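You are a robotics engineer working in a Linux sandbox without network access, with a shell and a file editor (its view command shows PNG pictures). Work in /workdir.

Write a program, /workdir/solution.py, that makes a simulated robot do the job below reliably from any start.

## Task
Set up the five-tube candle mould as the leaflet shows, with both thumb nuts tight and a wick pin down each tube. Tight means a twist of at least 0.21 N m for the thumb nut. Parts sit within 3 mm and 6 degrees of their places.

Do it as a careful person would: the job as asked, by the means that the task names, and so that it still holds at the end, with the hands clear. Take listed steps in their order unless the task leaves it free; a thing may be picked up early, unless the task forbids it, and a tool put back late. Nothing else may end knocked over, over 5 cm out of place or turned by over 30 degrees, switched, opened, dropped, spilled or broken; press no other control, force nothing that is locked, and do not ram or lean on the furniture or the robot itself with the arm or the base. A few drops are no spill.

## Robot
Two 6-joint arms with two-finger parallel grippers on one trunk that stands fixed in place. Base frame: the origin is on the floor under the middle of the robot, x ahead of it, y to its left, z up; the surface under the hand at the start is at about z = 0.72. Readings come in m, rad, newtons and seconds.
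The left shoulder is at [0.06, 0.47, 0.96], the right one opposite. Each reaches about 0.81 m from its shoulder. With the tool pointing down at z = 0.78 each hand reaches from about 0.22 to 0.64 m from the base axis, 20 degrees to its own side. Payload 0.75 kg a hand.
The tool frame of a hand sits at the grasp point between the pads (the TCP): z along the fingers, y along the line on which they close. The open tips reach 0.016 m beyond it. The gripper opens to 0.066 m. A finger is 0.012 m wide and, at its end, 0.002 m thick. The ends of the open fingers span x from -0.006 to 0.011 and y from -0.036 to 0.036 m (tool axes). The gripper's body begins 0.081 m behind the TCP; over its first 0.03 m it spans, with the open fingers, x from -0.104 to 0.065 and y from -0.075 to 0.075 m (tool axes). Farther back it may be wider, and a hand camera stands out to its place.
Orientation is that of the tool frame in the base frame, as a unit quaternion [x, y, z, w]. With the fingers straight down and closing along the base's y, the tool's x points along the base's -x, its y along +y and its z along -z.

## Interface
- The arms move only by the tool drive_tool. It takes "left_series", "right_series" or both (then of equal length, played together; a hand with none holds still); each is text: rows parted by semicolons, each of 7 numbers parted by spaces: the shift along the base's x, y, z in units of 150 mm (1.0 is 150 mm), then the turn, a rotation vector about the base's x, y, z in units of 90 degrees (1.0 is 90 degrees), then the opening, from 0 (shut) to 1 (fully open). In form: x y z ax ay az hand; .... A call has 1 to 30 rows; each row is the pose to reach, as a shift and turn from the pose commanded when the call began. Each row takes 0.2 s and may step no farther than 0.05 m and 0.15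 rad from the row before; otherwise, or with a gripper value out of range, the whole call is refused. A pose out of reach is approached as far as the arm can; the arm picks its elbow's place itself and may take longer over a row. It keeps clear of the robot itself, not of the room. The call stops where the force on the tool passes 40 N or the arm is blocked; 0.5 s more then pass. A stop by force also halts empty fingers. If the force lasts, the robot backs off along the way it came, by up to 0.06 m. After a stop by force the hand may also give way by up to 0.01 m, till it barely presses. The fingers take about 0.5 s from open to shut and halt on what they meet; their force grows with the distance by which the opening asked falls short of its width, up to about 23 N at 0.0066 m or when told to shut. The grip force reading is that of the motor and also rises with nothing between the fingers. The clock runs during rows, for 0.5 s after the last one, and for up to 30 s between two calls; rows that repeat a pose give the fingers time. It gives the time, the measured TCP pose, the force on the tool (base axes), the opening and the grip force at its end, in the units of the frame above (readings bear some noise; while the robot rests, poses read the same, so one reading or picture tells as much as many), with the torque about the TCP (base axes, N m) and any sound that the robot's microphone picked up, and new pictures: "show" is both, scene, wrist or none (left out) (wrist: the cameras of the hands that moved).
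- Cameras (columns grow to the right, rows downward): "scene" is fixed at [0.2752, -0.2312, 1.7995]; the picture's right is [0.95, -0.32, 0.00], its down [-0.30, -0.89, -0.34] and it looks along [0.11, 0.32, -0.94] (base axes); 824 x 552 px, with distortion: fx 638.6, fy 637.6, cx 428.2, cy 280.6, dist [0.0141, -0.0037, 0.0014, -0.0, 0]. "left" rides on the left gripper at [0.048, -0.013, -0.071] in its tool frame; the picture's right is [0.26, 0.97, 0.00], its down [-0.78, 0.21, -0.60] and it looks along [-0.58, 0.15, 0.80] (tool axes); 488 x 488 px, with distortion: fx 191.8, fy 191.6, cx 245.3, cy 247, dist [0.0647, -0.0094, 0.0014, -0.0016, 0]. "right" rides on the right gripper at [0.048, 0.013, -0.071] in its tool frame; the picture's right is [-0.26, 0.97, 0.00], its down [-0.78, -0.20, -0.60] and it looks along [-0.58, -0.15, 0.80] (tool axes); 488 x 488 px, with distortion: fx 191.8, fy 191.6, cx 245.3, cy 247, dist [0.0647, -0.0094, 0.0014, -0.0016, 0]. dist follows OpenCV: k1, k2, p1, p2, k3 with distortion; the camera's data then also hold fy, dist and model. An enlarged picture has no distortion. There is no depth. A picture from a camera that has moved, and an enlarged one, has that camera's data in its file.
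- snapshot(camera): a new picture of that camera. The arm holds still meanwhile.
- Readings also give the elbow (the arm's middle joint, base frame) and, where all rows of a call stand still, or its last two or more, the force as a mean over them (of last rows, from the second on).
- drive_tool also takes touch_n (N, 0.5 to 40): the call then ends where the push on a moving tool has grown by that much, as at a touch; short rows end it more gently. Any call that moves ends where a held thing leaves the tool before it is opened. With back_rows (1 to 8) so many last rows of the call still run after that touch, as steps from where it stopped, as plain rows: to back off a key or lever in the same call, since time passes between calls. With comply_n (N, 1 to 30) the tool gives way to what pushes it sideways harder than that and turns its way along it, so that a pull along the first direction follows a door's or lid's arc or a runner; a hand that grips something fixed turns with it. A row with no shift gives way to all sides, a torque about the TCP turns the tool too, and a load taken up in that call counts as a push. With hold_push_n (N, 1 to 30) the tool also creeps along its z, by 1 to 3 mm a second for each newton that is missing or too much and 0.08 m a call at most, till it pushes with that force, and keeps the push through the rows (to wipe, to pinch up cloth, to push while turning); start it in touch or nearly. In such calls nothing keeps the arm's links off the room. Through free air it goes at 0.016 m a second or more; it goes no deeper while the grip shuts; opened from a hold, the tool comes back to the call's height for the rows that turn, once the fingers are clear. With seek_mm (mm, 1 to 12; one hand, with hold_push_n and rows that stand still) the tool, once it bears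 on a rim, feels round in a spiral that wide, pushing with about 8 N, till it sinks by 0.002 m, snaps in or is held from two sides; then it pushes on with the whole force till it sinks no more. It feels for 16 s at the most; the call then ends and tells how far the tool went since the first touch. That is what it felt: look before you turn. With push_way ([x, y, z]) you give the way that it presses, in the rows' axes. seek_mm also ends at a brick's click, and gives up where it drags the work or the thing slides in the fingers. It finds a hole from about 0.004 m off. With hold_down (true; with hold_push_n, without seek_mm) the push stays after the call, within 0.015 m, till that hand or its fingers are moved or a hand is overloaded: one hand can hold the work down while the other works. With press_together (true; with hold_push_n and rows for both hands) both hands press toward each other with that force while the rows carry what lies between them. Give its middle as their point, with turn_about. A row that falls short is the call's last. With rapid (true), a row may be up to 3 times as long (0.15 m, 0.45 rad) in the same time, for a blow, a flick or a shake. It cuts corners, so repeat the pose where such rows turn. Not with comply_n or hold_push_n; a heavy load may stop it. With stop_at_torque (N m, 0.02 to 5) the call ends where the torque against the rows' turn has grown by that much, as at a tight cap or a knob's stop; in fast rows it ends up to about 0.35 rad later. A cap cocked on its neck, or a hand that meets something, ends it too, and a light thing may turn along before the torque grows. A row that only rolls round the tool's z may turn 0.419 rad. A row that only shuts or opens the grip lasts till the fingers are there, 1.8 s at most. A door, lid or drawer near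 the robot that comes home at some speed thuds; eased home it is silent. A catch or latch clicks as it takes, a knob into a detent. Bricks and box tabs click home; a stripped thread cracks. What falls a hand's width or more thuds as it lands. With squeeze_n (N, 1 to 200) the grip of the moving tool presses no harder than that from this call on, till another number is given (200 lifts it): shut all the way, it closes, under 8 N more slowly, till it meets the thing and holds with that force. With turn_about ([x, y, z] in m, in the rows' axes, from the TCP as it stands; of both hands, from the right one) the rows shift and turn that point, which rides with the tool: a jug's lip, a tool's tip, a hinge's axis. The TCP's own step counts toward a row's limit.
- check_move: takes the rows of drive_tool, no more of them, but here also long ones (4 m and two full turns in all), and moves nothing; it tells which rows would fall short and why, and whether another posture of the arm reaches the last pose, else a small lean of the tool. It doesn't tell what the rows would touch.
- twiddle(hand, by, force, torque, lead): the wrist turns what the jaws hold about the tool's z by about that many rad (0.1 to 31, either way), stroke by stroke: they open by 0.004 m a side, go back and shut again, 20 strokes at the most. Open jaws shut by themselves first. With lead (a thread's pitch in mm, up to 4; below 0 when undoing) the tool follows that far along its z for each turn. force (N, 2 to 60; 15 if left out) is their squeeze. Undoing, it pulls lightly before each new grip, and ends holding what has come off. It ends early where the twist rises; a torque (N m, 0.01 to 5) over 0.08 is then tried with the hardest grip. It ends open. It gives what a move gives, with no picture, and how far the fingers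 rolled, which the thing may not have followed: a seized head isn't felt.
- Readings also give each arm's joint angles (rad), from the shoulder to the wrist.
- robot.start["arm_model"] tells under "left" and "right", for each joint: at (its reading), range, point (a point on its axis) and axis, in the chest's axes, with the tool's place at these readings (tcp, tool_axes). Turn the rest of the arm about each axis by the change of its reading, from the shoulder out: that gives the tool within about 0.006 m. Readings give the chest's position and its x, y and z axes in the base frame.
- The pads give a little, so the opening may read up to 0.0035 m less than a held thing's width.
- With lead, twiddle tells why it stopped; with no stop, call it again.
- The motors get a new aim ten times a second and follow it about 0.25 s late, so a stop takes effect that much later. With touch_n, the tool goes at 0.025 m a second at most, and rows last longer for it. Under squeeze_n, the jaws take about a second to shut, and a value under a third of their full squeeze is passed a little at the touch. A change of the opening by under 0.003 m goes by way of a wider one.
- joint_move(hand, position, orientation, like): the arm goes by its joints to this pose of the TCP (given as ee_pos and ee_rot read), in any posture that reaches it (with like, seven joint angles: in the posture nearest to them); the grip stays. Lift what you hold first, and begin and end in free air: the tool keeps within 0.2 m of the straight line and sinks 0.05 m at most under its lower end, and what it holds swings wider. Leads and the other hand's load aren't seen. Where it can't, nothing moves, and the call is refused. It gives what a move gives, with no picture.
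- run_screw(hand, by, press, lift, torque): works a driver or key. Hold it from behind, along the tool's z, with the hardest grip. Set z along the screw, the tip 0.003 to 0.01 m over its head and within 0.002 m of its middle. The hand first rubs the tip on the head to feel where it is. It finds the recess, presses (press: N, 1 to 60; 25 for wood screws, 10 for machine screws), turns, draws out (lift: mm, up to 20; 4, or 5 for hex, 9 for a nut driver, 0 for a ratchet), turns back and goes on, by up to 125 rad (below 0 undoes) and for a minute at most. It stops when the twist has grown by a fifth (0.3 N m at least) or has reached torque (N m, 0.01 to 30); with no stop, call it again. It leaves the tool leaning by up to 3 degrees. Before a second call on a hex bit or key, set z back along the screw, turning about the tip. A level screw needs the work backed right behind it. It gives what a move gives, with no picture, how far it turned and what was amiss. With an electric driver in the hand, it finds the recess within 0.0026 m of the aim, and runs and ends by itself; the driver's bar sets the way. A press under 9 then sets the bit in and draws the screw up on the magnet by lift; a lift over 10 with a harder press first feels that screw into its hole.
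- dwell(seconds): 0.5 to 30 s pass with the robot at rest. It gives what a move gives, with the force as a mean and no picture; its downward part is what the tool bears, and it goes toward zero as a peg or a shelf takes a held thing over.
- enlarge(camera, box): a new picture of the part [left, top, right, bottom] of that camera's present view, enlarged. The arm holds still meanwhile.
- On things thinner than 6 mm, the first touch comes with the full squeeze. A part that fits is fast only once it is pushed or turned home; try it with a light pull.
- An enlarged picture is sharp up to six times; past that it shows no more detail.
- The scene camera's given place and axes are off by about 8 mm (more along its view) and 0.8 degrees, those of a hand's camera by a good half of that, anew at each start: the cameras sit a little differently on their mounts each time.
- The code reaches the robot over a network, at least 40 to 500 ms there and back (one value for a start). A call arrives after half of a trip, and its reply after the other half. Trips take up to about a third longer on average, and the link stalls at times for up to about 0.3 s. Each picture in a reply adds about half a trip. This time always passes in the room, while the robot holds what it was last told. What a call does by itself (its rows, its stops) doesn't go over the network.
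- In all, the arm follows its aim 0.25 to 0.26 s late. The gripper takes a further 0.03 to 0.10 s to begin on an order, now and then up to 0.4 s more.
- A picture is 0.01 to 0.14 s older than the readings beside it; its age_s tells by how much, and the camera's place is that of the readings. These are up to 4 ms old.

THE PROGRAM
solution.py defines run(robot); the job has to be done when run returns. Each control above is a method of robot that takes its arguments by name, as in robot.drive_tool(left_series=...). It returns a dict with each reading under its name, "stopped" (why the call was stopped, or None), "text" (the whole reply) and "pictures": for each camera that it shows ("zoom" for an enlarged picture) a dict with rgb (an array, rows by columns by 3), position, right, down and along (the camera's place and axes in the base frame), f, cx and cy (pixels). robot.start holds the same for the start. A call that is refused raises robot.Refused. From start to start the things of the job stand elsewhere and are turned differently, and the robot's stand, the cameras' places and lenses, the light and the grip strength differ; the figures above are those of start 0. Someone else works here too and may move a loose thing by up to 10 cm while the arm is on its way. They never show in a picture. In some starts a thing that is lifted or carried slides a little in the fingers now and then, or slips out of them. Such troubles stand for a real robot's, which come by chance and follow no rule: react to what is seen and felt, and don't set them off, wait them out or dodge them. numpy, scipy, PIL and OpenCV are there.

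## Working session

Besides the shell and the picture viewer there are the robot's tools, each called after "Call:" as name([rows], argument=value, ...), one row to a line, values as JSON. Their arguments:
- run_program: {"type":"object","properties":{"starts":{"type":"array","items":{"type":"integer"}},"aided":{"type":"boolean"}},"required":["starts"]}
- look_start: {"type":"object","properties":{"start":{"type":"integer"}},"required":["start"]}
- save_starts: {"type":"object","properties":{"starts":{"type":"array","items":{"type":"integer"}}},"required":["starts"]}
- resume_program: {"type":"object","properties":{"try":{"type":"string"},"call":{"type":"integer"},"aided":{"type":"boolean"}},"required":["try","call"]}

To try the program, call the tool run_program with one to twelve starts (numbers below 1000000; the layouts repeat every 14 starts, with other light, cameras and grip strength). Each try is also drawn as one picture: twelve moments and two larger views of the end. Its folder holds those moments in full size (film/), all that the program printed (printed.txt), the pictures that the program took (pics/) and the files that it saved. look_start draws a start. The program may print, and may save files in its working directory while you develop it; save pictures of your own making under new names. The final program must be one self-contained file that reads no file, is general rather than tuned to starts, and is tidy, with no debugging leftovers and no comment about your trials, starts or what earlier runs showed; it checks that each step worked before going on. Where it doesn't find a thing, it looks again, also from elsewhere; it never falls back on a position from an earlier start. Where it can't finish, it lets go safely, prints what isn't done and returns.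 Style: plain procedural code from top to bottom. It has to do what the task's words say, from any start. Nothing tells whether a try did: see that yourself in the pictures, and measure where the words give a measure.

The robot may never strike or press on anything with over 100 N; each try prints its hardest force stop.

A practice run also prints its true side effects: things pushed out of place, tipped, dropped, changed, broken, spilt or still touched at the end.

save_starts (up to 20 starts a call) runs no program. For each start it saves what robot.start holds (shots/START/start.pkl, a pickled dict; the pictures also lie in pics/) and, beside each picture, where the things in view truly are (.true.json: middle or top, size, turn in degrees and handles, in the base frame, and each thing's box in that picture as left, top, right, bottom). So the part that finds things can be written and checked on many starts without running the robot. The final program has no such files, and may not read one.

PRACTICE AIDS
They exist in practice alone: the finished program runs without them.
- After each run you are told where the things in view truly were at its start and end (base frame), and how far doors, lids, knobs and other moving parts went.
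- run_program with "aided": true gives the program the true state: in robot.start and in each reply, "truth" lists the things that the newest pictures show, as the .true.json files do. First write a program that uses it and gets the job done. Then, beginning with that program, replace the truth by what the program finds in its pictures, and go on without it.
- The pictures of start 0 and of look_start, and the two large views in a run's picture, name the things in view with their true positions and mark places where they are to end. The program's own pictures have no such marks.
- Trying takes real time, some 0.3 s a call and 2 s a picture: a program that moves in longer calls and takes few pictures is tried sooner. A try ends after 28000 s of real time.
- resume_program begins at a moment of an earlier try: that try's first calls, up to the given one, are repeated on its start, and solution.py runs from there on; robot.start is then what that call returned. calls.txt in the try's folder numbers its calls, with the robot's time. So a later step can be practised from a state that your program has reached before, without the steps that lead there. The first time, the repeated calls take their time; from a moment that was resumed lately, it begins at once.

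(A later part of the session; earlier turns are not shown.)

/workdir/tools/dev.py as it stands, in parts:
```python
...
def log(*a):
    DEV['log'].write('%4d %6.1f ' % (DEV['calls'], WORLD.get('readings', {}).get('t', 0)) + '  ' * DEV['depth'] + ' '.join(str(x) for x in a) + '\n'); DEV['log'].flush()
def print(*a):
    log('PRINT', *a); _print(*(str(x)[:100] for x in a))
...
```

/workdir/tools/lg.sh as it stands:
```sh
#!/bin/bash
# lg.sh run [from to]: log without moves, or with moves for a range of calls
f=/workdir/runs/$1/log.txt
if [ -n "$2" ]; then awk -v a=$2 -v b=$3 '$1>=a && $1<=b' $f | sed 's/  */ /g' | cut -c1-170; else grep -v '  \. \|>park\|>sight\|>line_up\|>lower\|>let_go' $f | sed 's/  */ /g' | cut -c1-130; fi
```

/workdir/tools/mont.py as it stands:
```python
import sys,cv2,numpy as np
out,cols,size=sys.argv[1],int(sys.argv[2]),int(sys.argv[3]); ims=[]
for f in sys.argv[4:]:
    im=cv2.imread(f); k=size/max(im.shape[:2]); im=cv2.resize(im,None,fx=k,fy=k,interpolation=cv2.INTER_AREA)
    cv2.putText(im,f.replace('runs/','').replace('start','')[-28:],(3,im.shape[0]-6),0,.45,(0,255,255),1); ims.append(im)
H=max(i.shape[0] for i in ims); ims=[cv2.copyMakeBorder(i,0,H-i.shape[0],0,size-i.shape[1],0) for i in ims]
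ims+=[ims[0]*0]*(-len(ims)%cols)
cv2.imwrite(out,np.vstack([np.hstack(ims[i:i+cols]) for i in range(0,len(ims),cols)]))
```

View /workdir/runs/018_start29/film.png

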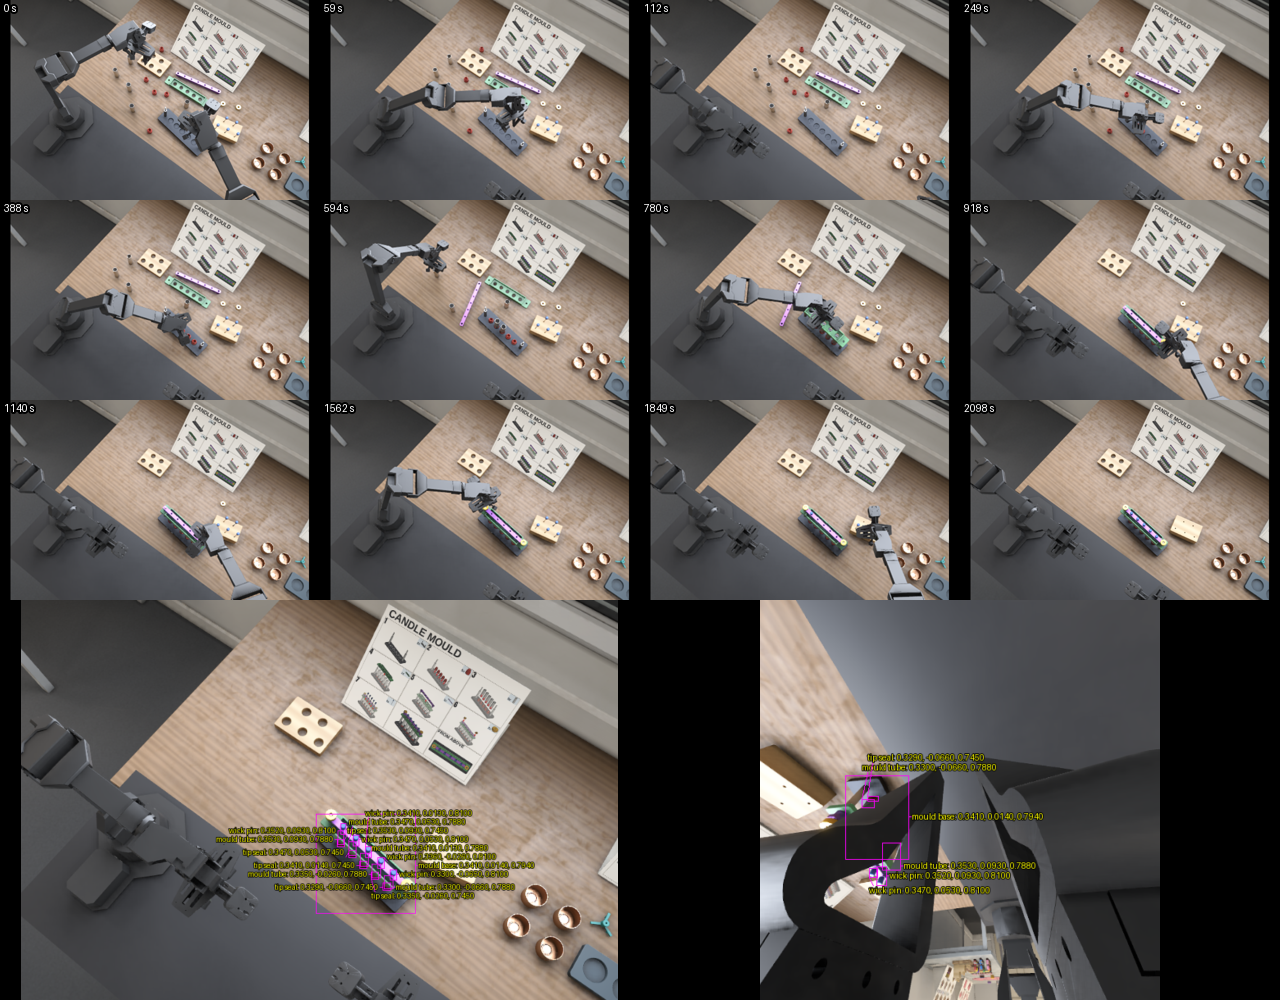

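```bash
cd /workdir && tools/lg.sh 018_start28 558 620 | cut -c1-170; grep TRUE runs/018_start28/log.txt | grep -v "seal\|tube\|pin" | cut -c13-
```

```text
 558 904.7 >find_mould {}
 558 904.7 STOCK gone new missing []
 558 904.7 SET ba0.70/300 tr0.75/413 se0.59/22 se0.61/18 se0.54/28 se0.66/34 tu0.00/2 tu0.00/0 tu0.00/5 tu0.56/14 tu0.00/3 se0.58/23
 558 904.7 STEP bar
 558 904.7 >take left bar@[264. 69. 722.] [265.7 66.3 748.9]/8
 558 904.7 >park right
 559 915.8 . dr l [266.2 67.9 913.7] e [ 0.5 1.6 -1.4] [ 0.4 0.1 -0.1] F [-6. 8. -1.] Mz 0.08 g 31.6 f 0 
 560 917.9 . dr l [268.6 64.6 801.4] e [-0. -1.7 2.7] [-0.6 -0.3 -0.4] F [-1. -1. 3.] Mz 0.0 g 31.6 f 0 
 561 917.9 fit f112 score 0.74 n 204 d [-0. 0.8 -0.3 0. 0.1 -0.1]
 562 919.7 . dr l [269.4 67.7 768.9] e [ 0. 1.4 -1.5] [ 0.2 0.2 -0.2] F [-2. 3. 2.] Mz 0.02 g 31.6 f 0 
 563 919.7 fit f113 score 0.71 n 200 d [ 0.3 -0.1 -0.3 0. 0.1 -0. ]
 563 919.7 >line_up left [266.4 66. 748.4]/8 ([ 3. 0. 10.]) 0 1.00 [ 0.13 -0. 0.99]
 564 921.6 . dr l [267.8 66.1 758.7] e [0.1 0.1 0.4] [0. 0.1 0.2] F [ 1. -0. 3.] Mz -0.15 g 31.6 f 0 
 565 923.2 . dr l [265.7 65.3 749.8] e [-1. -0.7 0. ] [-0.1 -0.1 -0.1] F [-3. 6. 4.] Mz 0.01 g 31.6 f 0 
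 566 924.2 . dr l [267.1 66.3 749.5] e [ 0.8 0.4 -0.2] [ 0.1 -0.2 -0.2] F [-4. 6. 3.] Mz -0.01 g 31.6 f 0 
 567 925.4 . dr l [266.8 66.2 749.4] e [ 0.5 0.4 -0.3] [ 0.3 -0.1 -0.3] F [-4. 8. 3.] Mz -0.05 g 18.1 f 33 
 568 927.1 . dr l [265.9 65.8 771.3] e [-0.4 -0.2 -2.1] [-0.1 0.1 0. ] F [ 5. -7. -6.] Mz -0.05 g 17.4 f 33 
 568 927.1 >sight_held left
 569 927.1 fit f114 score 0.70 n 80 d [-0.2 0.5 0.1 -0.3 -1.1 -0.1]
 569 927.1 >set_in left 0
 570 930.0 . dr l [265.8 66.7 926.4] e [-0.1 1. -1.1] [0.4 0.1 0.4] F [-0. 0. -6.] Mz -0.05 g 17.4 f 33 
 571 936.7 . dr l [496.5 90.8 928.6] e [-18.1 -7. 4.2] [ 2.1 1.2 -15.1] F [-13. 10. -3.] Mz -0.08 g 17.4 f 33 
 572 938.5 . dr l [515.2 99.2 924.4] e [ 0.6 1.3 -0. ] [ 0.7 0.4 -0.1] F [-14. 10. -4.] Mz -0.05 g 17.4 f 33 
 572 938.5 >sight_held left
 573 938.5 fit f115 score 0.68 n 121 d [-0.3 -0.1 0.1 -0.2 0.9 0.1]
 573 938.5 >sight_seat left 0 [514.6 97.9 862.4]/8
 574 941.1 . dr l [411.7 95.7 919.9] e [-0. -1.8 0. ] [ 0.1 -0. -0.1] F [10. -8. -2.] Mz -0.06 g 17.4 f 33 
 574 941.1 >sight_mould left [515.6 94.4 869.9]/0
 575 941.1 fit f116 score 0.53 n 665 d [ 0.7 0.6 0.5 0.1 0.3 -0.1]
 576 944.1 . dr l [514. 99.2 920.1] e [-0.6 1.4 0.3] [ 0. -0.1 0.3] F [-14. 11. -3.] Mz 0.06 g 17.4 f 33 
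 576 944.1 >sight_held left
 577 944.1 fit f117 score 0.69 n 121 d [ 0. 0. -0. 0.1 -0.1 0. ]
 577 944.1 >line_up left [514.2 99.1 862.9]/8 [[ 123.07 2.82 29.09]
 578 945.9 . dr l [514.5 98.4 913.2] e [ 0.2 -0.8 2.4] [-0.3 0. -0.2] F [ 14. -12. 0.] Mz 0.07 g 17.4 f 33 
 579 947.6 . dr l [514.3 100. 900.2] e [ 0. 1. -1.7] [-0. -0. -0.2] F [ 2. -2. 3.] Mz -0.11 g 17.4 f 33 
 580 948.7 . dr l [514.3 100. 898. ] e [-0. 0.6 -2.2] [ 0.3 0.2 -0.1] F [-6. 5. 1.] Mz -0.06 g 17.4 f 33 
 581 949.5 . dr l [514.6 100. 900.5] e [ 0.2 0.7 -0.3] [0.1 0.2 0.2] F [-2. 2. -4.] Mz -0.1 g 17.4 f 32 
 582 950.4 . dr l [516.6 97.7 902.2] e [ 2.1 -1.7 1.7] [-0.6 -0.6 0.1] F [ 17. -13. -0.] Mz 0.04 g 17.4 f 33 
 583 951.3 . dr l [513.8 100.2 901.4] e [-1. 1.1 0.6] [0.3 0.3 0.1] F [ 4. -2. -2.] Mz -0.02 g 17.4 f 33 
 584 952.2 . dr l [513.3 100.2 901.4] e [-1. 0.7 -0.1] [0.2 0.3 0.2] F [-1. 1. -1.] Mz 0.03 g 17.4 f 33 
 585 953.1 . dr l [515. 98.7 901.6] e [ 0.7 -0.8 0.1] [-0.2 -0.2 -0.2] F [ 8. -7. 2.] Mz 0.11 g 17.4 f 33 
 586 954.0 . dr l [513.8 99.8 901.3] e [-0.7 0.6 -0.2] [0.1 0.2 0. ] F [-1. 2. -2.] Mz -0.09 g 17.4 f 33 
 586 954.0 >lower left [514.2 99.1 862.9]/8 [[ 123.07 2.82 29.09]
 587 955.4 . dr l [515.3 98.8 897.7] e [ 0.9 -0.6 0.4] [-0.3 -0.4 0. ] F [11. -8. 8.] Mz -0.18 g 17.4 f 33 
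 588 956.9 . dr l [513.1 98.2 893.9] e [-1.4 -1.1 0.2] [ 0.1 0. -0.1] F [-6. 4. 1.] Mz 0.06 g 17.4 f 34 
 589 958.8 . dr l [513.6 97.7 884.3] e [-0.5 -1.3 2.4] [-0.4 0.2 -0. ] F [ 1. -2. 4.] Mz 0.03 g 17.4 f 33 
 590 959.7 . dr l [513.5 97.8 883. ] e [-0. 0. 2.3] [ 0.2 -0.1 0.1] F [-0. -1. 5.] Mz -0.09 g 17.4 f 33 
 591 962.8 . dr l [513.5 97.7 882.2] e [-0.1 -0.1 -0.8] [-0.1 -0.1 -0.1] F [-8. 5. 4.] Mz -0.1 g 17.4 f 34 
 592 963.7 . dr l [513.5 97.7 882.1] e [-0. 0. 2.] [ 0. 0. -0.] F [-6. 5. 4.] Mz -0.09 g 17.4 f 33 
 593 966.8 . dr l [513.8 97.7 881.1] e [ 0.3 -0. -0.9] [-0.2 0.1 -0.2] F [-8. 7. 4.] Mz -0.09 g 17.4 f 33 
 594 969.9 . dr l [513.8 97.7 881. ] e [ 0. -0. -0.2] [ 0.1 -0.1 0.1] F [-10. 7. 4.] Mz -0.09 g 17.4 f 33 
 595 972.9 . dr l [513.8 97.6 880.4] e [ 0. -0.1 -0.6] [ 0. -0.1 -0. ] F [-10. 8. 3.] Mz -0.02 g 17.4 f 33 
 596 976.0 . dr l [513.9 97.4 880.2] e [ 0.1 -0.2 -0.2] [-0.1 0.1 0.4] F [-9. 6. 4.] Mz 0.08 g 17.4 f 33 
 596 976.0 <lower 17.37
 596 976.0 >let_go left
 597 976.9 . dr l [513.8 97.4 880. ] e [-0.1 0. -2.1] [-0.1 0.1 -0.1] F [-0. -1. -5.] Mz 0.14 g 17.4 f 33 
 598 978.2 . dr l [514.8 98.9 880.7] e [ 0.9 1.5 -1.5] [ 0.4 -0.2 -0.1] F [-2. 1. -4.] Mz 0.04 g 25.7 f 0 
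 599 979.9 . dr l [510.3 97.9 894.4] e [-1.3 0.5 -3.6] [ 0.3 0.3 -0.4] F [ 1. -1. -4.] Mz -0.07 g 25.7 f 0 
 600 981.9 . dr l [511.4 96.3 931.3] e [-0.2 -1.1 -1.8] [-0.2 0. 0.2] F [-11. 8. -2.] Mz 0.08 g 25.7 f 0 
 600 981.9 >check_seat left bar@[515. 94. 852.] 0
 601 981.9 fit f118 score 0.24 n 205 d [ 0.2 -0.1 -1.2 0. 0.2 0.1]
 602 981.9 fit f119 score 0.57 n 222 d [ -2.5 -0.9 -10.3 0.5 2.4 0.4]
 602 981.9 PRINT Setback: the bar does not sit in its place
 602 981.9 >survey
 602 981.9 >park left
 603 989.3 . dr l [ 83.9 168.9 1012.1] e [ 23.9 -31.1 12.1] [-0.3 0.1 15.2] F [ 1. -7. 2.] Mz 0.06 g 25.7 f 0 
 604 990.8 . dr l [ 60.9 199.8 1004.9] e [ 0.9 -0.2 4.9] [0. 0.2 0.4] F [ 1. -7. 2.] Mz 0.05 g 25.7 f 0 
 604 990.8 >park right
 614 990.8 >find_mould {}
 614 990.8 STOCK gone new missing []
 614 990.8 SET ba0.70/248 tr0.72/267 se0.58/22 se0.61/21 se0.57/28 se0.67/34 tu0.00/2 tu0.00/0 tu0.00/5 tu0.53/14 tu0.00/3 se0.62/21
 614 990.8 STEP bar
 614 990.8 >push_home bar@[513. 92. 842.] 0
 614 990.8 >park right
 615 1002.3 . dr l [513.9 93.9 914.6] e [ 0.6 0.7 -0.2] [-0. -0.2 -0.1] F [-5. 3. 2.] Mz 0.06 g 32.5 f 0 
 616 1003.2 . dr l [513.3 93.7 918.9] e [-0.2 0.4 -0.8] [ 0.2 0.2 -0.1] F [-14. 9. -2.] Mz -0.07 g 32.5 f 0 
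 617 1003.2 fit f120 score 0.31 n 207 d [ 3. -2.3 -1.5 -0.1 -0. 1.2]
 617 1003.2 PRINT Setback: the bar is not where it was
 617 1003.2 >survey
 617 1003.2 >park left
 618 1008.5 . dr l [ 59.9 197.9 1001. ] e [-0.1 -2.1 1. ] [-0.1 0.1 0.1] F [ 1. -6. 2.] Mz -0.05 g 32.5 f 0 
 618 1008.5 >park right
TRUE mould base [0.51, 0.097, 0.794] -89.0 0
```

```bash
cd /workdir && python tools/mont.py v/a.png 3 520 runs/018_start28/f117.jpg runs/018_start28/f118.jpg runs/018_start28/f119.jpg runs/018_start28/f120.jpg runs/018_start28/f116.jpg; grep TRUE runs/018_start28/log.txt | wc -l;  grep THING runs/018_start28/log.txt | grep -v "seal\|tube\|pin\|cup"; grep -c TRUE runs/018_start29/log.txt; grep TRUE runs/018_start29/log.txt | grep -v "seal\|tube\|pin"
```

```text
16
1018 1932.3 THING base 0 [515.   94.2 723.4   0.    0.   90.2] [0. 0. 0. 0. 0. 0.]
1018 1932.3 THING trough 0 [514.3  93.8 826.   -0.3   0.  -89.7] [  -0.4    0.7  102.6   -0.3    0.3 -179.9]
1018 1932.3 THING rack None [633.9 359.2 720.4  -0.   -0.1 -90.3] 
1018 1932.3 THING block None [ 566.4 -171.7  726.    -0.2    0.8  -73.5] 
1018 1932.3 THING nut None [ 411.4 -252.6  724.4   -0.1   -0.1   -9. ] 
1018 1932.3 THING nut None [355.6 -89.9 723.1   0.1  -0.1   8.9] 
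16
1248 2097.4 TRUE mould base [0.341, 0.014, 0.794] -98.0 0
```

View /workdir/v/a.png

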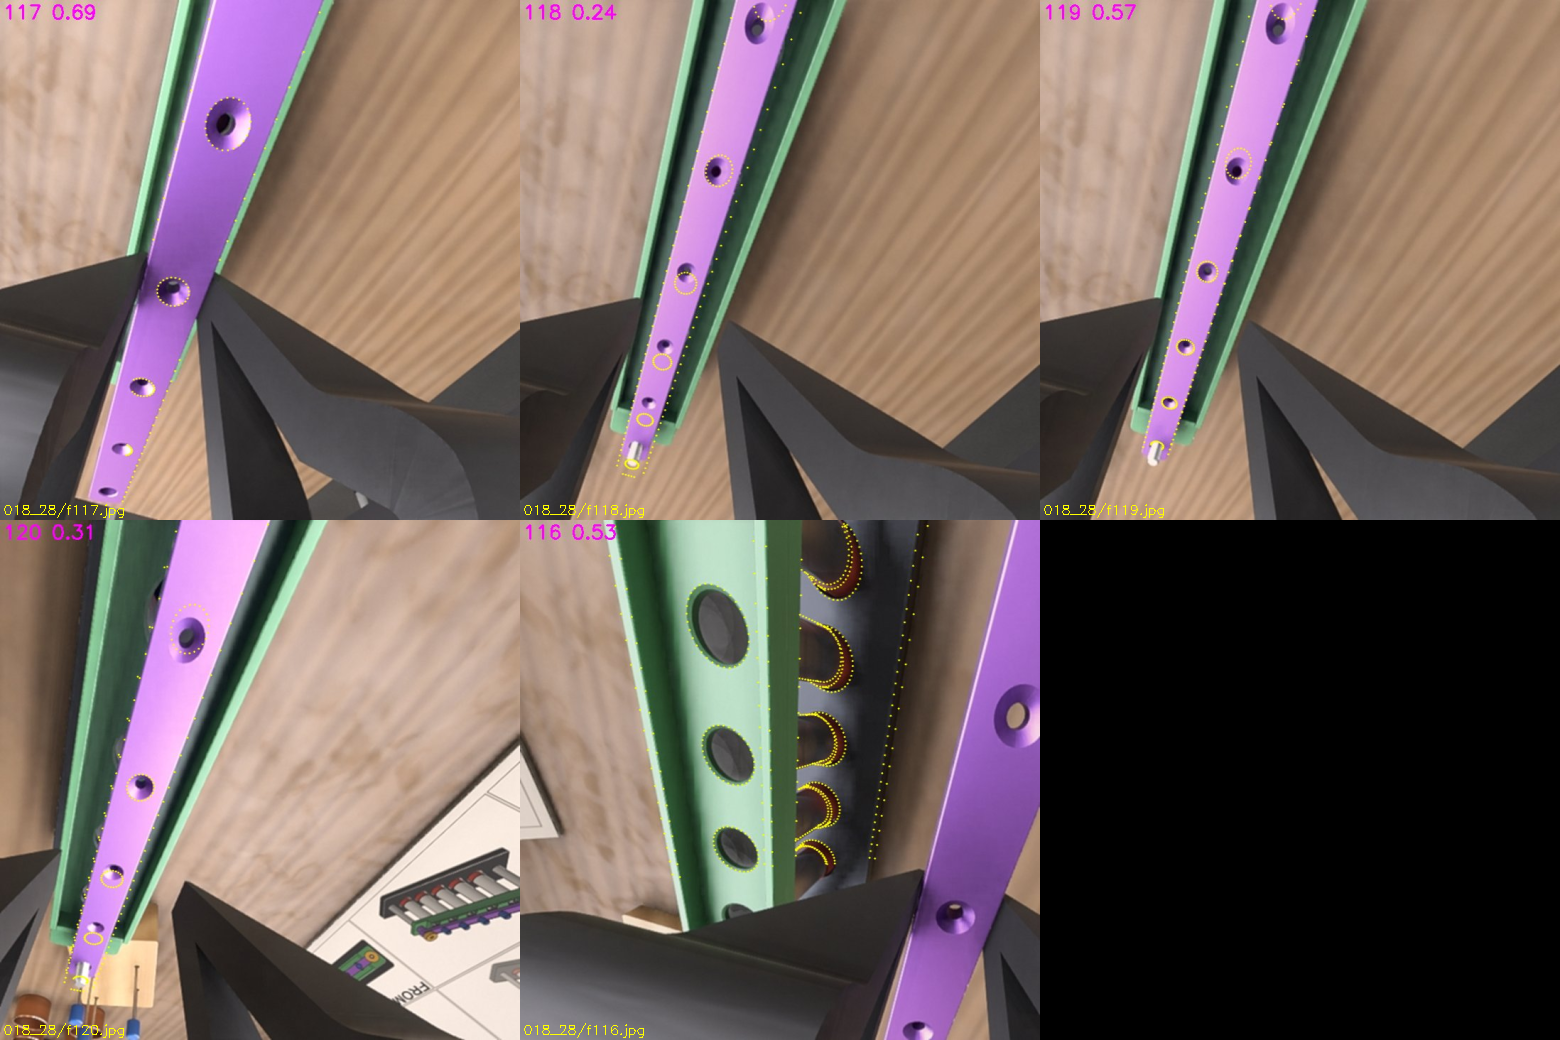

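```bash
cd /workdir && tools/lg.sh 018_start30 1027 1100 | grep -v "SET\|park" | cut -c1-150
```

```text
1027 1589.3 fit f192 score 0.61 n 54 d [-0.3 -0. -1.2 -0.1 -0.2 -0. ]
1027 1589.3 STEP pin
1027 1589.3 >take left pin@[310. 171. 748.] [308.9 170. 872.7]/12
1028 1594.7 . dr r [ 60.5 -197.4 1003.1] e [0.5 2.6 3.1] [ 1. 0. -0.1] F [1. 7. 2.] Mz 0.09 g 20.8 f 0 
1029 1597.7 . dr l [308.8 170.4 911.5] e [-0.1 0.4 -0.9] [ 0.4 0.2 -0.2] F [-6. 4. -0.] Mz 0.09 g 27.1 f 0 
1030 1598.5 . dr l [309.6 169.3 922.3] e [ 1. -0.5 -0.4] [0.1 0.1 0.1] F [ 0. 1. -4.] Mz -0.1 g 27.1 f 0 
1031 1598.5 fit f193 score 0.60 n 54 d [-0.9 0.4 -0.1 0.2 -0.1 0. ]
1032 1600.0 . dr l [310.1 167.6 897.2] e [ 1.6 -1.2 2.5] [-0.3 -0.4 0.1] F [ 2. -0. 5.] Mz 0.01 g 27.1 f 0 
1033 1600.0 fit f194 score 0.61 n 54 d [-0. 0.4 -0.1 0.3 -0. 0. ]
1033 1600.0 >line_up left [309. 168.8 872.5]/12 ([ 3. 0. 10.]) 0 1.00 [-0.01 -0.01 1. ]
1034 1601.6 . dr l [309. 169.2 882.3] e [ 0.2 0.5 -0.2] [ 0.1 -0.1 0.2] F [ 1. -1. 4.] Mz 0.07 g 27.1 f 0 
1035 1603.1 . dr l [309.7 169.2 872.1] e [ 0.6 -0.1 -0.8] [ 0.1 -0.1 -0. ] F [ 1. -2. 3.] Mz 0.07 g 27.1 f 0 
1036 1605.6 . dr l [309.3 169.9 871.2] e [ 0.2 0.7 -1.8] [ 0.1 0. -0.1] F [ 1. -0. 2.] Mz -0.05 g 18.0 f 4 
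1037 1606.9 . dr l [308.6 169.5 882.3] e [-0.4 0.7 -5.2] [-0. 0.3 0.3] F [-1. -0. 5.] Mz 0.05 g 12.5 f 5 stopped in row 4 (left hand): the held thing 
1037 1606.9 PRINT Setback: the left arm was stopped: stopped in row 4 (left hand): the held thing left the tool; the commanded pose is now the measure
1037 1606.9 >survey
1038 1609.1 . dr l [ 305.2 174. 1004.9] e [ -3.4 4.5 -13.1] [ 1.2 1. -0.4] F [ 0. -0. -5.] Mz -0.11 g 12.5 f 4 
1039 1609.8 . dr l [ 308.7 170.3 1017. ] e [ 0.1 0.7 -1. ] [0.1 0.1 0.2] F [-0. 0. -4.] Mz -0.09 g 12.5 f 4 
1040 1613.2 . dr l [ 281.2 399.2 1019.5] e [ 1.2 -0.8 4.2] [ 0. -0.7 -0.2] F [ 5. -2. 3.] Mz -0.15 g 12.5 f 4 
1048 1613.2 >find_mould {}
1048 1613.2 STOCK gone new missing []
1048 1613.2 >put_down left
1049 1622.7 . dr l [ 307.4 171.8 1016.1] e [-0.6 2.2 -1.9] [ 0.1 -0.3 0.8] F [-6. 6. -4.] Mz 0.06 g 12.5 f 4 
1049 1622.7 >sight_held left
1050 1622.7 fit f195 score 0.41 n 124 d [-3.2 -6.1 0.3 -2.7 1.1 -0. ]
1051 1623.6 . dr l [ 309.8 167.3 1001.9] e [ 0.9 -2.2 2. ] [-0.1 -0. -0.7] F [ 2. -2. 3.] Mz -0.13 g 12.5 f 4 
1051 1623.6 >sight_held left
1052 1623.6 fit f196 score 0.46 n 123 d [-0. -0.3 -0. 0.1 -0.3 -0. ]
1052 1623.6 >line_up left [309.8 169.7 872. ]/10 [[ 20.78 1.59 122.52]] 108.50 0.50
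1053 1625.2 . dr l [308.6 168.8 989.7] e [-1.2 -0.9 -0.8] [ 0. -0.4 -0. ] F [ 0. -2. 4.] Mz -0.14 g 12.5 f 4 
1054 1626.7 . dr l [310.3 168.7 985. ] e [ 1.5 -0.6 3.6] [-0.3 -0.1 0.2] F [ 1. -1. 7.] Mz 0.11 g 12.6 f 5 
1055 1628.0 . dr l [309.3 170. 980.8] e [-0.1 0.6 -1.7] [-0.2 0.2 0.1] F [ 0. -2. 4.] Mz 0.07 g 12.6 f 3 
1055 1628.0 >lower left [309.8 169.7 872. ]/10 [[ 20.78 1.59 122.52]] (10 102)
1056 1629.4 . dr l [309.6 170. 977.2] e [ 0.2 -0. 0.4] [ 0. -0. 0.1] F [ 2. -2. 6.] Mz 0.09 g 13.0 f 3 
1057 1630.7 . dr l [309.2 170.2 973.4] e [-0.4 0.2 0.2] [-0. -0.1 0.1] F [ 1. -0. 6.] Mz 0.08 g 13.0 f 3 
1058 1632.3 . dr l [309.5 171.2 960.6] e [ 0.3 1. -0.7] [ 0.7 0.4 -0. ] F [-0. 0. -2.] Mz -0.03 g 7.6 f 0 stopped in row 6 (left hand): the held thing
1058 1632.3 <lower 88.65
1058 1632.3 PRINT Setback: the pin does not go back into its hole
1058 1632.3 >survey
1059 1633.9 . dr l [ 309.9 170.7 1022.2] e [ 0.4 -0.5 4.4] [-0.4 -0.4 -0. ] F [-0. 1. -5.] Mz -0.08 g 0.1 f 0 
1059 1633.9 PRINT Setback: the pin has left the fingers
1059 1633.9 >survey
1060 1634.9 . dr l [ 309.7 170.2 1022.6] e [ 0.2 -1. 4.8] [-0.5 -0.4 -0. ] F [ 1. 0. -4.] Mz -0.09 g 10.0 f 0 
1061 1638.5 . dr l [ 60.6 197.7 1002.4] e [ 0.6 -2.3 2.4] [-0.3 0. -0.3] F [ 1. -6. 2.] Mz -0.08 g 10.0 f 0 
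1069 1638.5 >find_mould {}
1069 1638.5 STOCK gone new missing ['pin']
1069 1638.5 >look_closer [300. 130. 719.6]/0
1070 1644.9 . dr l [275. 164.2 986.8] e [-1.9 1.6 -2.8] [0.5 0. 0.3] F [-6. 6. -2.] Mz 0.01 g 65.9 f 0 
1071 1644.9 fit f197 score 0.17 n 143 d [-1.1 0.3 -0.8 -0.3 0.1 -0. ]
1071 1644.9 STOCK gone new missing ['pin']
1071 1644.9 >look_closer [470. 130. 719.6]/0
1072 1647.5 . dr l [439. 154.6 990.2] e [-0.3 -0.9 0.7] [-0.1 -0.1 -0.1] F [-10. 9. -4.] Mz 0.12 g 65.9 f 0 
1073 1647.5 fit f198 score 0.45 n 141 d [-0.6 4.1 -0.6 1.2 -0.1 -0. ]
1073 1647.5 STOCK gone new missing ['pin']
1073 1647.5 >look_closer [300. 380. 719.6]/0
1074 1651.3 . dr l [265.8 393.2 991.9] e [ 3.2 -0.8 2.4] [-0.3 0.1 0. ] F [ 4. -3. 3.] Mz 0.05 g 65.9 f 0 
1075 1651.3 fit f199 score 0.13 n 56 d [-2.8 -0.7 -1.2 -0.1 0.6 -0. ]
1075 1651.3 STOCK gone new missing ['pin']
1075 1651.3 >look_closer [470. 380. 719.6]/0
1076 1653.9 . dr l [428.2 389.4 987.3] e [-2.7 0.9 -2.3] [ 0.2 0.2 -0.1] F [-8. 1. -3.] Mz 0.01 g 65.9 f 0 
1077 1653.9 fit f200 score 0.84 n 264 d [-0. -0.5 1.9 0. 0. -0.2]
1077 1653.9 fit f201 score 0.13 n 154 d [-0.1 -0.4 0. 0.2 -0.2 -0. ]
1077 1653.9 STOCK gone new missing ['pin']
1077 1653.9 >look_closer [ 300. -130. 719.6]/0
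1078 1658.7 . dr l [ 62.3 199.2 1001.3] e [ 2.3 -0.8 1.3] [-0.2 0.1 0.6] F [ 1. -7. 1.] Mz 0.0 g 65.9 f 0 
1079 1661.5 . dr r [ 276.6 -161.6 987.4] e [-0.3 1.1 -2.2] [-0.4 0.4 0. ] F [-5. -6. -2.] Mz 0.02 g 66.4 f 0 
1080 1661.5 STOCK gone new missing ['pin']
1080 1661.5 >look_closer [640. 130. 719.6]/0
1081 1664.6 . dr r [ 61.9 -198.2 1001.8] e [1.9 1.8 1.8] [ 0.5 -0. -0.2] F [1. 6. 2.] Mz -0.05 g 66.4 f 0 
1082 1669.8 . dr l [564.2 172.7 977.4] e [-1.4 -1. -1.1] [ 0.3 -0. -0.1] F [-16. 10. -5.] Mz 0.05 g 65.9 f 0 
1083 1669.8 STOCK gone new missing ['pin']
1083 1669.8 >look_closer [ 470. -130. 719.6]/0
1084 1675.3 . dr l [ 61.6 199.6 1002.1] e [ 1.6 -0.4 2.1] [-0.5 0.2 -0.1] F [ 1. -7. 2.] Mz -0.09 g 65.9 f 0 
1085 1679.4 . dr r [ 438.1 -155.7 989.4] e [-1.1 -0.1 -0.2] [-0.3 0.1 -0.1] F [-10. -7. -3.] Mz -0.03 g 66.4 f 0 
1086 1679.4 fit f202 score 0.76 n 115 d [-0.1 -1.7 1.3 -0. 0. 0.1]
1086 1679.4 fit f203 score 0.78 n 94 d [-0. 0.6 -0.3 0.3 -0.3 0. ]
1086 1679.4 fit f204 score 0.74 n 94 d [-0.2 1.8 -0.3 0.7 -0.3 0. ]
1086 1679.4 STOCK gone new missing ['pin']
1086 1679.4 >look_closer [640. 380. 719.6]/0
1087 1683.8 . dr r [ 61.6 -199.1 1001.3] e [1.6 0.9 1.3] [ 0.3 0.2 -0.1] F [1. 6. 2.] Mz -0.03 g 66.4 f 0 
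1088 1690.0 . dr l [599.4 385. 987.5] e [-1.1 -1.1 -2. ] [ 0.3 0.3 -0. ] F [-19. 2. -6.] Mz -0.01 g 65.9 f 0 
1089 1690.0 fit f205 score 0.83 n 260 d [-0.6 -0.3 1.4 0. 0. 0.2]
1089 1690.0 STOCK gone new missing ['pin']
1089 1690.0 >look_closer [ 640. -130. 719.6]/0
1090 1696.3 . dr l [ 61.7 201.2 1002.3] e [1.7 1.2 2.3] [-0.3 0.3 -0. ] F [ 1. -7. 2.] Mz -0.03 g 65.9 f 0 
1091 1701.6 . dr r [ 564.5 -174.7 978.1] e [-1. -1. -0.5] [-0.1 0.2 0.1] F [-16. -9. -5.] Mz -0.02 g 66.4 f 0 
1092 1701.6 fit f206 score 0.83 n 111 d [ 0.2 -0.7 1.1 0. -0. -0.1]
1092 1701.6 fit f207 score 0.66 n 68 d [-1.8 0.5 0.5 0.2 0.6 -0. ]
1092 1701.6 fit f208 score 0.65 n 79 d [-1.9 0.4 0.3 0.3 0.6 0. ]
1092 1701.6 fit f209 score 0.73 n 88 d [-0.4 0.3 -0.3 0.1 -0.1 0. ]
1092 1701.6 fit f210 score 0.73 n 92 d [-1.2 2.2 -0.2 0.9 0.3 0. ]
1092 1701.6 STOCK gone new missing ['pin']
1092 1701.6 >look_closer [ 300. -380. 719.6]/0
1093 1706.1 . dr r [ 264.6 -393.3 990.6] e [2.1 0.8 1. ] [ 0. -0.5 -0.3] F [5. 3. 2.] Mz -0.09 g 66.4 f 0 
1094 1706.1 fit f211 score 0.70 n 145 d [-0.2 2.4 -0.4 0. 0. 0. ]
1094 1706.1 fit f212 score 0.70 n 117 d [-0.5 1.5 -0.2 0. -0. 0. ]
1094 1706.1 fit f213 score 0.10 n 101 d [-0.6 -0.6 -0. -0.1 0.1 -0. ]
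1094 1706.1 fit f214 score 0.11 n 146 d [-0. -0.5 0.3 0. 0.1 0. ]
1094 1706.1 fit f215 score 0.09 n 151 d [ 0. 0.3 -0.2 -0.1 0. -0. ]
1094 1706.1 fit f216 score 0.05 n 121 d [ 0.2 1.7 -1.5 0.2 -0.4 0. ]
1094 1706.1 STOCK gone new missing ['pin']
1094 1706.1 >look_closer [ 470. -380. 719.6]/0
1095 1709.0 . dr r [ 428.8 -387.9 987.6] e [-2.2 0.7 -2. ] [-0. 0.6 0.4] F [-8. -1. -3.] Mz -0.1 g 66.4 f 0 
1096 1709.0 fit f217 score 0.68 n 143 d [-0.5 1.6 -1.4 -0. 0. 0. ]
1096 1709.0 fit f218 score 0.81 n 135 d [-1.3 -0.4 -1.8 0. -0. -0. ]
1096 1709.0 fit f219 score 0.67 n 143 d [-0.7 0.8 -1.3 -0. 0. 0. ]
1096 1709.0 fit f220 score 0.75 n 142 d [-0.9 -1. -1.9 0. 0. -0. ]
1096 1709.0 fit f221 score 0.16 n 110 d [ 3.6 -0.1 0.5 0.2 -1.2 0. ]
1096 1709.0 fit f222 score 0.10 n 156 d [-0.3 0.4 -0.4 -0.1 0.3 0. ]
1096 1709.0 fit f223 score 0.12 n 108 d [-0.2 -0.3 0.2 0.2 -0.3 0. ]
1096 1709.0 STOCK gone new missing ['pin']
1096 1709.0 >look_closer [ 640. -380. 719.6]/0
1097 1712.0 . dr r [ 600.2 -385.6 990. ] e [-0.2 0.6 0.4] [-0.1 -0.1 -0.1] F [-18. -2. -5.] Mz 0.08 g 66.4 f 0 
1098 1712.0 fit f224 score 0.80 n 136 d [-1.9 0.3 -1.5 -0. 0. -0. ]
1098 1712.0 fit f225 score 0.71 n 141 d [-1.9 -0.3 -0.9 0. -0. 0. ]
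1098 1712.0 STOCK gone new missing ['pin']
1098 1712.0 STEP pin
1098 1712.0 >plan_halt pin@[ 593. -145. 723.] [242.8 316.1 749.1]/0
1098 1712.0 <plan_halt {cost=20.34 hand=right spot=[308.7 170.3 749.1]/0}
1098 1712.0 >take right pin@[ 593. -145. 723.] [ 584.3 -146. 847.2]/46
1099 1718.7 . dr r [ 585.6 -147.7 913.8] e [ 1.4 -1.7 1.3] [ 0.5 -0.2 -0.3] F [10. 9. -2.] Mz -0.03 g 27.0 f 0 
1100 1719.4 . dr r [ 584.6 -147. 898.7] e [ 0.4 -0.5 1.4] [-0.2 -0.1 0.3] F [2. 1. 3.] Mz -0.05 g 27.0 f 0 
```

```bash
cd /workdir && cat > tools/pins.py <<'E'
import sys,glob,re
for d in sorted(glob.glob('/workdir/runs/%s*'%sys.argv[1])):
    L=open(d+'/log.txt').read().split('\n'); print('==',d[-7:])
    for i,l in enumerate(L):
        if '>take' in l and ' pin@' in l:
            out=[l.split()[0], l.split()[3][0], 'lean'+l.split('/')[-1]]
            seen=False
            for m in L[i+1:i+200]:
                if 'STEP' in m: break
                g=re.search(r' g ([\d.]+) f (\d+)',m)
                if g and float(g[1])<24 and len([o for o in out if o.startswith('g')])<3: out.append('g%s/%s'%(g[1],g[2]))
                if '>sight_held' in m: seen=True
                elif seen and 'fit f' in m:
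                    out.append(re.sub(r'\s+',' ',m.split('fit ')[1].replace('score ','').replace(' d ',' ')).replace('[ ','[') if not any(o.startswith('f') for o in out) else 's'+m.split('score ')[1][:4]); seen=False
                if '<lower' in m: out.append('L'+m.split()[-1])
                if 'PRINT' in m and 'set up' not in m: out.append('!')
            print(' '.join(out)[:170])
E
python tools/pins.py 018
```

```text
== start28
== start29
1019 r lean29 g12.6/3 g12.6/3 g12.6/2 f193 0.72 n 107 [-2.9 -2.9 1.6 -1.7 2. 0. ] s0.78 s0.78 L0.55
1073 r lean23 g12.6/4 g12.5/4 g12.5/4 f200 0.67 n 110 [0.6 -1.7 0.1 -1.1 -0.1 -0. ] s0.68 s0.77 L1.70
1113 r lean11 g19.8/0 g12.8/2 g12.8/2 f207 0.66 n 105 [-3.5 -1.3 0.4 -0.7 2. -0. ] s0.70 s0.74 L0.64
1160 r lean5 g19.7/0 g12.4/3 g12.4/2 f214 0.65 n 104 [-4.2 -1.8 -0.3 -1.3 2.5 -0. ] s0.64 s0.65 L-2.37
1204 r lean5 g12.5/4 g12.5/4 g12.5/4 f221 0.71 n 102 [-2.5 -1.9 0.6 -1.3 1.8 -0. ] s0.73 s0.72 L0.28
== start30
977 r lean44 g12.3/4 g12.3/4 g12.3/4 f188 0.69 n 119 [0. -1.7 0.7 -0.8 0.1 -0. ] s0.68 s0.71 L0.06
1027 l lean12 g20.8/0 g18.0/4 g12.5/5 ! f195 0.41 n 124 [-3.2 -6.1 0.3 -2.7 1.1 -0. ] s0.46 L88.65 ! !
1098 r lean46 g12.4/5 g12.3/4 g12.4/5 f228 0.58 n 120 [-0.7 0.8 0.5 0.4 0.6 0. ] s0.78 s0.76 L1.09
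1147 l lean6 g19.4/0 g12.4/4 g12.5/3 f235 0.67 n 115 [0.2 -1.9 0.2 -0.9 0. -0. ] s0.71 s0.73 L-1.68
1191 r lean44 g19.8/0 g19.8/0 g12.3/4 f242 0.70 n 122 [-1.9 -1.5 0.4 -0.8 1. -0. ] s0.73 s0.74 L0.60
1237 l lean9 g19.7/0 g19.7/0 g12.4/4 f249 0.65 n 113 [-0. -1.2 0.7 -0.4 0.1 0. ] s0.69 s0.73 L-0.93
1283 r lean43 g19.5/0 g19.5/0 g12.4/4 f256 0.58 n 121 [0.4 -1. 2. -0.5 0.1 0. ] s0.73 s0.70 L1.41
1334 l lean1 g19.6/0 g12.5/4 g12.5/4 f263 0.64 n 111 [-1.5 -2.7 0.6 -0.9 0.3 -0. ] s0.61 s0.59 L-1.25
1381 r lean47 g19.4/0 g19.4/0 g12.4/4 f271 0.70 n 114 [0.6 1.4 1.5 0.2 -0.5 0. ] s0.75 s0.76 L1.87
1445 l lean3 !
1458 l lean3 !
1471 l lean6 !
1484 l lean3 !
1497 l lean3 !
1510 l lean3 !
1523 l lean6 !
1537 l lean3 !
1550 l lean4 !
1563 l lean6 !
1576 l lean3 ! !
== start31
996 r lean29 g12.5/5 g12.6/3 g0.0/0 !
1020 r lean27 g12.6/5 g12.6/4 g12.6/4 f187 0.67 n 116 [0.1 -0.2 2.8 -0.4 0.7 -0. ] s0.66 s0.69 L3.39
1068 r lean31 g12.4/4 g12.4/3 g12.4/4 f194 0.68 n 119 [-1.6 -1.5 -0.1 -0.8 0.8 -0. ] s0.75 s0.69 L-1.18
1112 r lean19 g12.6/4 g12.6/3 g12.6/4 f201 0.73 n 117 [-2.9 -2.6 -0.4 -1.4 1.6 -0. ] s0.69 s0.70 L-0.86
1154 r lean13 g12.5/5 g12.5/5 g12.5/5 f208 0.73 n 115 [-1.7 -1.4 1.4 -1.1 1.5 -0. ] s0.72 s0.71 L-0.23
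1196 r lean2 g12.4/4 g12.4/4 g12.5/4 f215 0.63 n 115 [-2. -1.6 0.4 -1. 1.5 -0. ] s0.67 s0.68 L-1.92
== start32
980 r lean44 g12.4/4 g12.5/4 g12.5/4 f193 0.63 n 115 [-0.4 1.3 1.5 0.7 0.3 0. ] s0.75 s0.76 L2.74
1029 r lean40 g12.8/4 g12.7/4 g12.7/4 f200 0.66 n 118 [0.6 -4.7 0.7 -2.2 -0.1 -0.1] s0.73 s0.74 L-0.36
1085 r lean35 g12.3/4 g12.3/4 g12.3/4 f207 0.71 n 113 [-3.6 -0.6 1.9 -0.2 1.8 -0. ] s0.74 s0.72 L1.89
1134 r lean29 g19.9/0 g12.4/3 g12.4/4 f214 0.73 n 111 [-2.7 -2. 2.2 -1. 1.5 -0. ] s0.74 s0.73 L2.08
1182 r lean23 g12.4/4 g12.4/3 g12.4/4 f221 0.73 n 113 [-2.8 -1.7 2.5 -0.8 1.7 -0. ] s0.75 s0.67 L0.37
== start33
747 r lean48 g12.5/2 g12.5/3 g12.5/3 f150 0.79 n 99 [1.2 2.1 2.3 0.7 -0.6 0. ] s0.75 s0.74 s0.76 s0.74 L0.84
1061 r lean2 g12.4/3 g12.7/3 g12.6/3 f197 0.70 n 106 [-2.2 -5.5 0.1 -3.1 1.6 -0.1] s0.68 s0.70 L0.34
1101 r lean16 g19.6/0 g12.4/4 g12.5/4 f204 0.75 n 104 [-0.8 0.1 0.5 0.1 0.6 -0. ] s0.75 s0.74 L1.34
1144 r lean13 g12.4/4 g12.4/4 g12.4/3 f211 0.70 n 104 [0. -0.5 0.4 -0.5 0.4 0. ] s0.61 s0.67 L-0.31
1186 r lean16 g19.9/0 g12.6/2 g12.7/3 f218 0.69 n 106 [-1.4 -1.3 1.4 -0.8 1.2 -0. ] s0.56 s0.60 L0.82
1230 r lean19 g19.6/0 g12.6/4 g12.6/4 f226 0.64 n 111 [-0.9 -1.2 -0.3 -0.8 0.6 -0. ] s0.65 s0.60 L-2.40
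== start34
1014 r lean29 g12.4/3 g12.4/4 g12.4/3 f189 0.71 n 108 [0.5 0.6 -0.6 -0. -0.1 -0. ] s0.66 s0.73 L-2.43
1064 l lean27 g19.5/0 g19.5/0 g12.6/3 f196 0.69 n 107 [0.3 -2.3 1.1 -1. 0. 0. ] s0.72 s0.66 L0.49
1113 r lean47 g19.7/0 g19.7/0 g12.7/3 f203 0.74 n 98 [-3.5 -2.1 1.3 -1. 2. -0. ] s0.74 s0.73 L0.47
1162 r lean40 g19.4/0 g12.5/3 g12.5/3 f210 0.78 n 103 [1.6 0.8 0. 0. -0.6 -0. ] s0.77 s0.79 L0.84
1205 r lean28 g19.8/0 g12.6/3 g12.4/2 f217 0.77 n 100 [3.1 -2. -0.5 -1.2 -1.4 0. ] s0.69 s0.75 L-1.71
1253 r lean29 g19.8/0 g12.5/2 g12.5/3 f224 0.69 n 100 [1.1 -1.1 1. -0.8 0. -0. ] s0.82 s0.79 L1.56
== start35
959 r lean5 g12.5/5 g12.6/4 g12.6/3 f175 0.71 n 114 [-3.1 0.2 -0.2 -0.2 1.9 0. ] s0.67 s0.69 L-1.04
1005 r lean8 g19.3/0 g12.4/4 g12.4/4 f182 0.72 n 114 [-2.8 -1.9 -0.7 -1.1 1.9 -0. ] s0.66 s0.70 L-1.57
1047 r lean5 g19.5/0 g12.6/4 g12.7/4 f189 0.65 n 114 [0.4 -0.6 -0.6 -0.4 -0.1 -0. ] s0.58 s0.57 L-1.33
1097 r lean5 g19.7/0 g12.0/15 g12.3/4 f197 0.67 n 111 [-5.8 -2.3 1.1 -1.5 3.8 -0. ] s0.71 s0.73 L0.93
1139 r lean17 g19.6/0 g12.6/4 g12.6/4 f204 0.71 n 118 [-3.9 -0.6 -0.6 -0.3 1.9 -0. ] s0.70 s0.71 L-1.19
== start36
1026 r lean37 g12.2/4 g12.2/4 g12.2/5 f186 0.57 n 112 [-0.4 -0.8 1.6 -0.8 0.7 -0. ] s0.69 s0.72 L1.14
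1070 r lean31 g19.5/0 g12.4/4 g12.5/4 f193 0.59 n 112 [-1. -1.4 -0.1 -0.7 0.5 -0. ] s0.67 s0.70 L-1.32
1114 r lean25 g19.6/0 g12.4/4 g12.5/4 f200 0.73 n 115 [-1.6 -0.8 -0.1 -0.4 0.7 -0. ] s0.67 s0.70 L-1.64
1157 r lean22 g19.7/0 g12.6/3 g12.6/4 f207 0.74 n 114 [-0.8 -1.5 1.8 -1. 1.1 -0. ] s0.71 s0.70 L1.51
1198 r lean19 g19.7/0 g12.8/1 g12.8/2 f214 0.70 n 112 [-2.4 -2.6 0.1 -1.3 1.2 -0. ] s0.71 s0.71 L1.99
== start37
971 r lean19 g12.1/4 g12.4/3 g12.4/3 f177 0.65 n 115 [-3. -1.7 -0.4 -1. 1.6 -0. ] s0.61 s0.66 L1.22
1012 r lean10 g19.6/0 g12.8/3 g12.8/1 f184 0.52 n 114 [-5.1 -0.6 -0.4 -0.5 2.7 -0.1] s0.52 s0.55 L10.18 !
1068 r lean4 g12.5/4 g12.5/4 g12.4/5 f192 0.60 n 115 [-1.3 -0.5 0.3 -1. 0.8 -0. ] s0.55 s0.58 L-1.72
1114 r lean10 g19.5/0 g12.8/2 g12.8/3 f199 0.63 n 115 [-2.9 -2.2 -1.5 -1.3 1.7 -0. ] s0.52 s0.55 L-0.05
1158 r lean2 g12.5/3 g12.5/3 g12.5/3 f207 0.62 n 114 [-2.9 -5.3 -1.9 -2.6 1.1 -0. ] s0.58 s0.60 L-0.97
1199 r lean7 g19.7/0 g12.7/2 g12.6/2 f214 0.59 n 114 [-4.7 -3.7 0.3 -2.1 2.8 -0.1] s0.55 s0.57 L0.88
== start38
900 r lean45 g12.4/4 g12.4/5 g12.5/5 f177 0.71 n 120 [-0.2 -0. 2.1 0.1 0.3 0. ] s0.65 s0.70 L9.42 !
958 l lean0 !
999 r lean49 g12.7/4 g12.7/4 g12.7/4 f214 0.71 n 116 [0.1 -0.8 1.2 -0.3 -0. 0. ] s0.69 s0.71 L67.78 s0.19 ! s0.22 ! s0.31 s0.13 L7.69
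1097 r lean46 g12.5/3 g12.5/3 g12.5/3 f229 0.68 n 116 [-1. 0.5 2.2 0.4 0.5 -0. ] s0.67 s0.70 !
1173 r lean45 g12.7/3 g12.8/4 g12.8/4 f263 0.75 n 116 [0.2 -1.6 2. -1.1 0.1 -0. ] s0.70 s0.72 L65.84 s0.33 ! s0.13 ! s0.12 ! s0.18 ! s0.20 ! s0.24 ! s0.30 s0.26 L6.30
1310 r lean47 g20.3/0 g12.6/4 g12.6/4 f286 0.73 n 118 [1. -3.1 2.3 -1.2 -0.4 -0. ] s0.68 s0.72 ! !
== start39
923 r lean32 g12.2/5 g12.3/3 g12.4/4 f175 0.65 n 128 [-5.1 -1.6 -1.8 -0.8 1.9 -0. ] s0.65 s0.66 L-2.45
975 r lean22 g12.9/4 g12.9/3 g12.9/4 f182 0.73 n 127 [1.4 -1.2 -0.5 -0.7 -0.5 0. ] s0.69 s0.71 L-2.39
1022 r lean19 g19.6/0 g12.5/3 g12.5/4 f189 0.69 n 126 [-4. -2.6 -0.7 -1.2 1.5 -0. ] s0.66 s0.69 L-1.97
1067 r lean7 g19.2/0 g12.5/4 g12.5/4 f196 0.71 n 120 [-1.4 -1.3 0. -0.8 1.2 -0. ] s0.68 s0.72 L-1.87
1112 r lean2 g19.6/0 g12.9/2 g12.8/2 f203 0.59 n 120 [-2.6 -1.7 0.2 -0.9 1.8 -0. ] s0.66 s0.71 L-1.47
```

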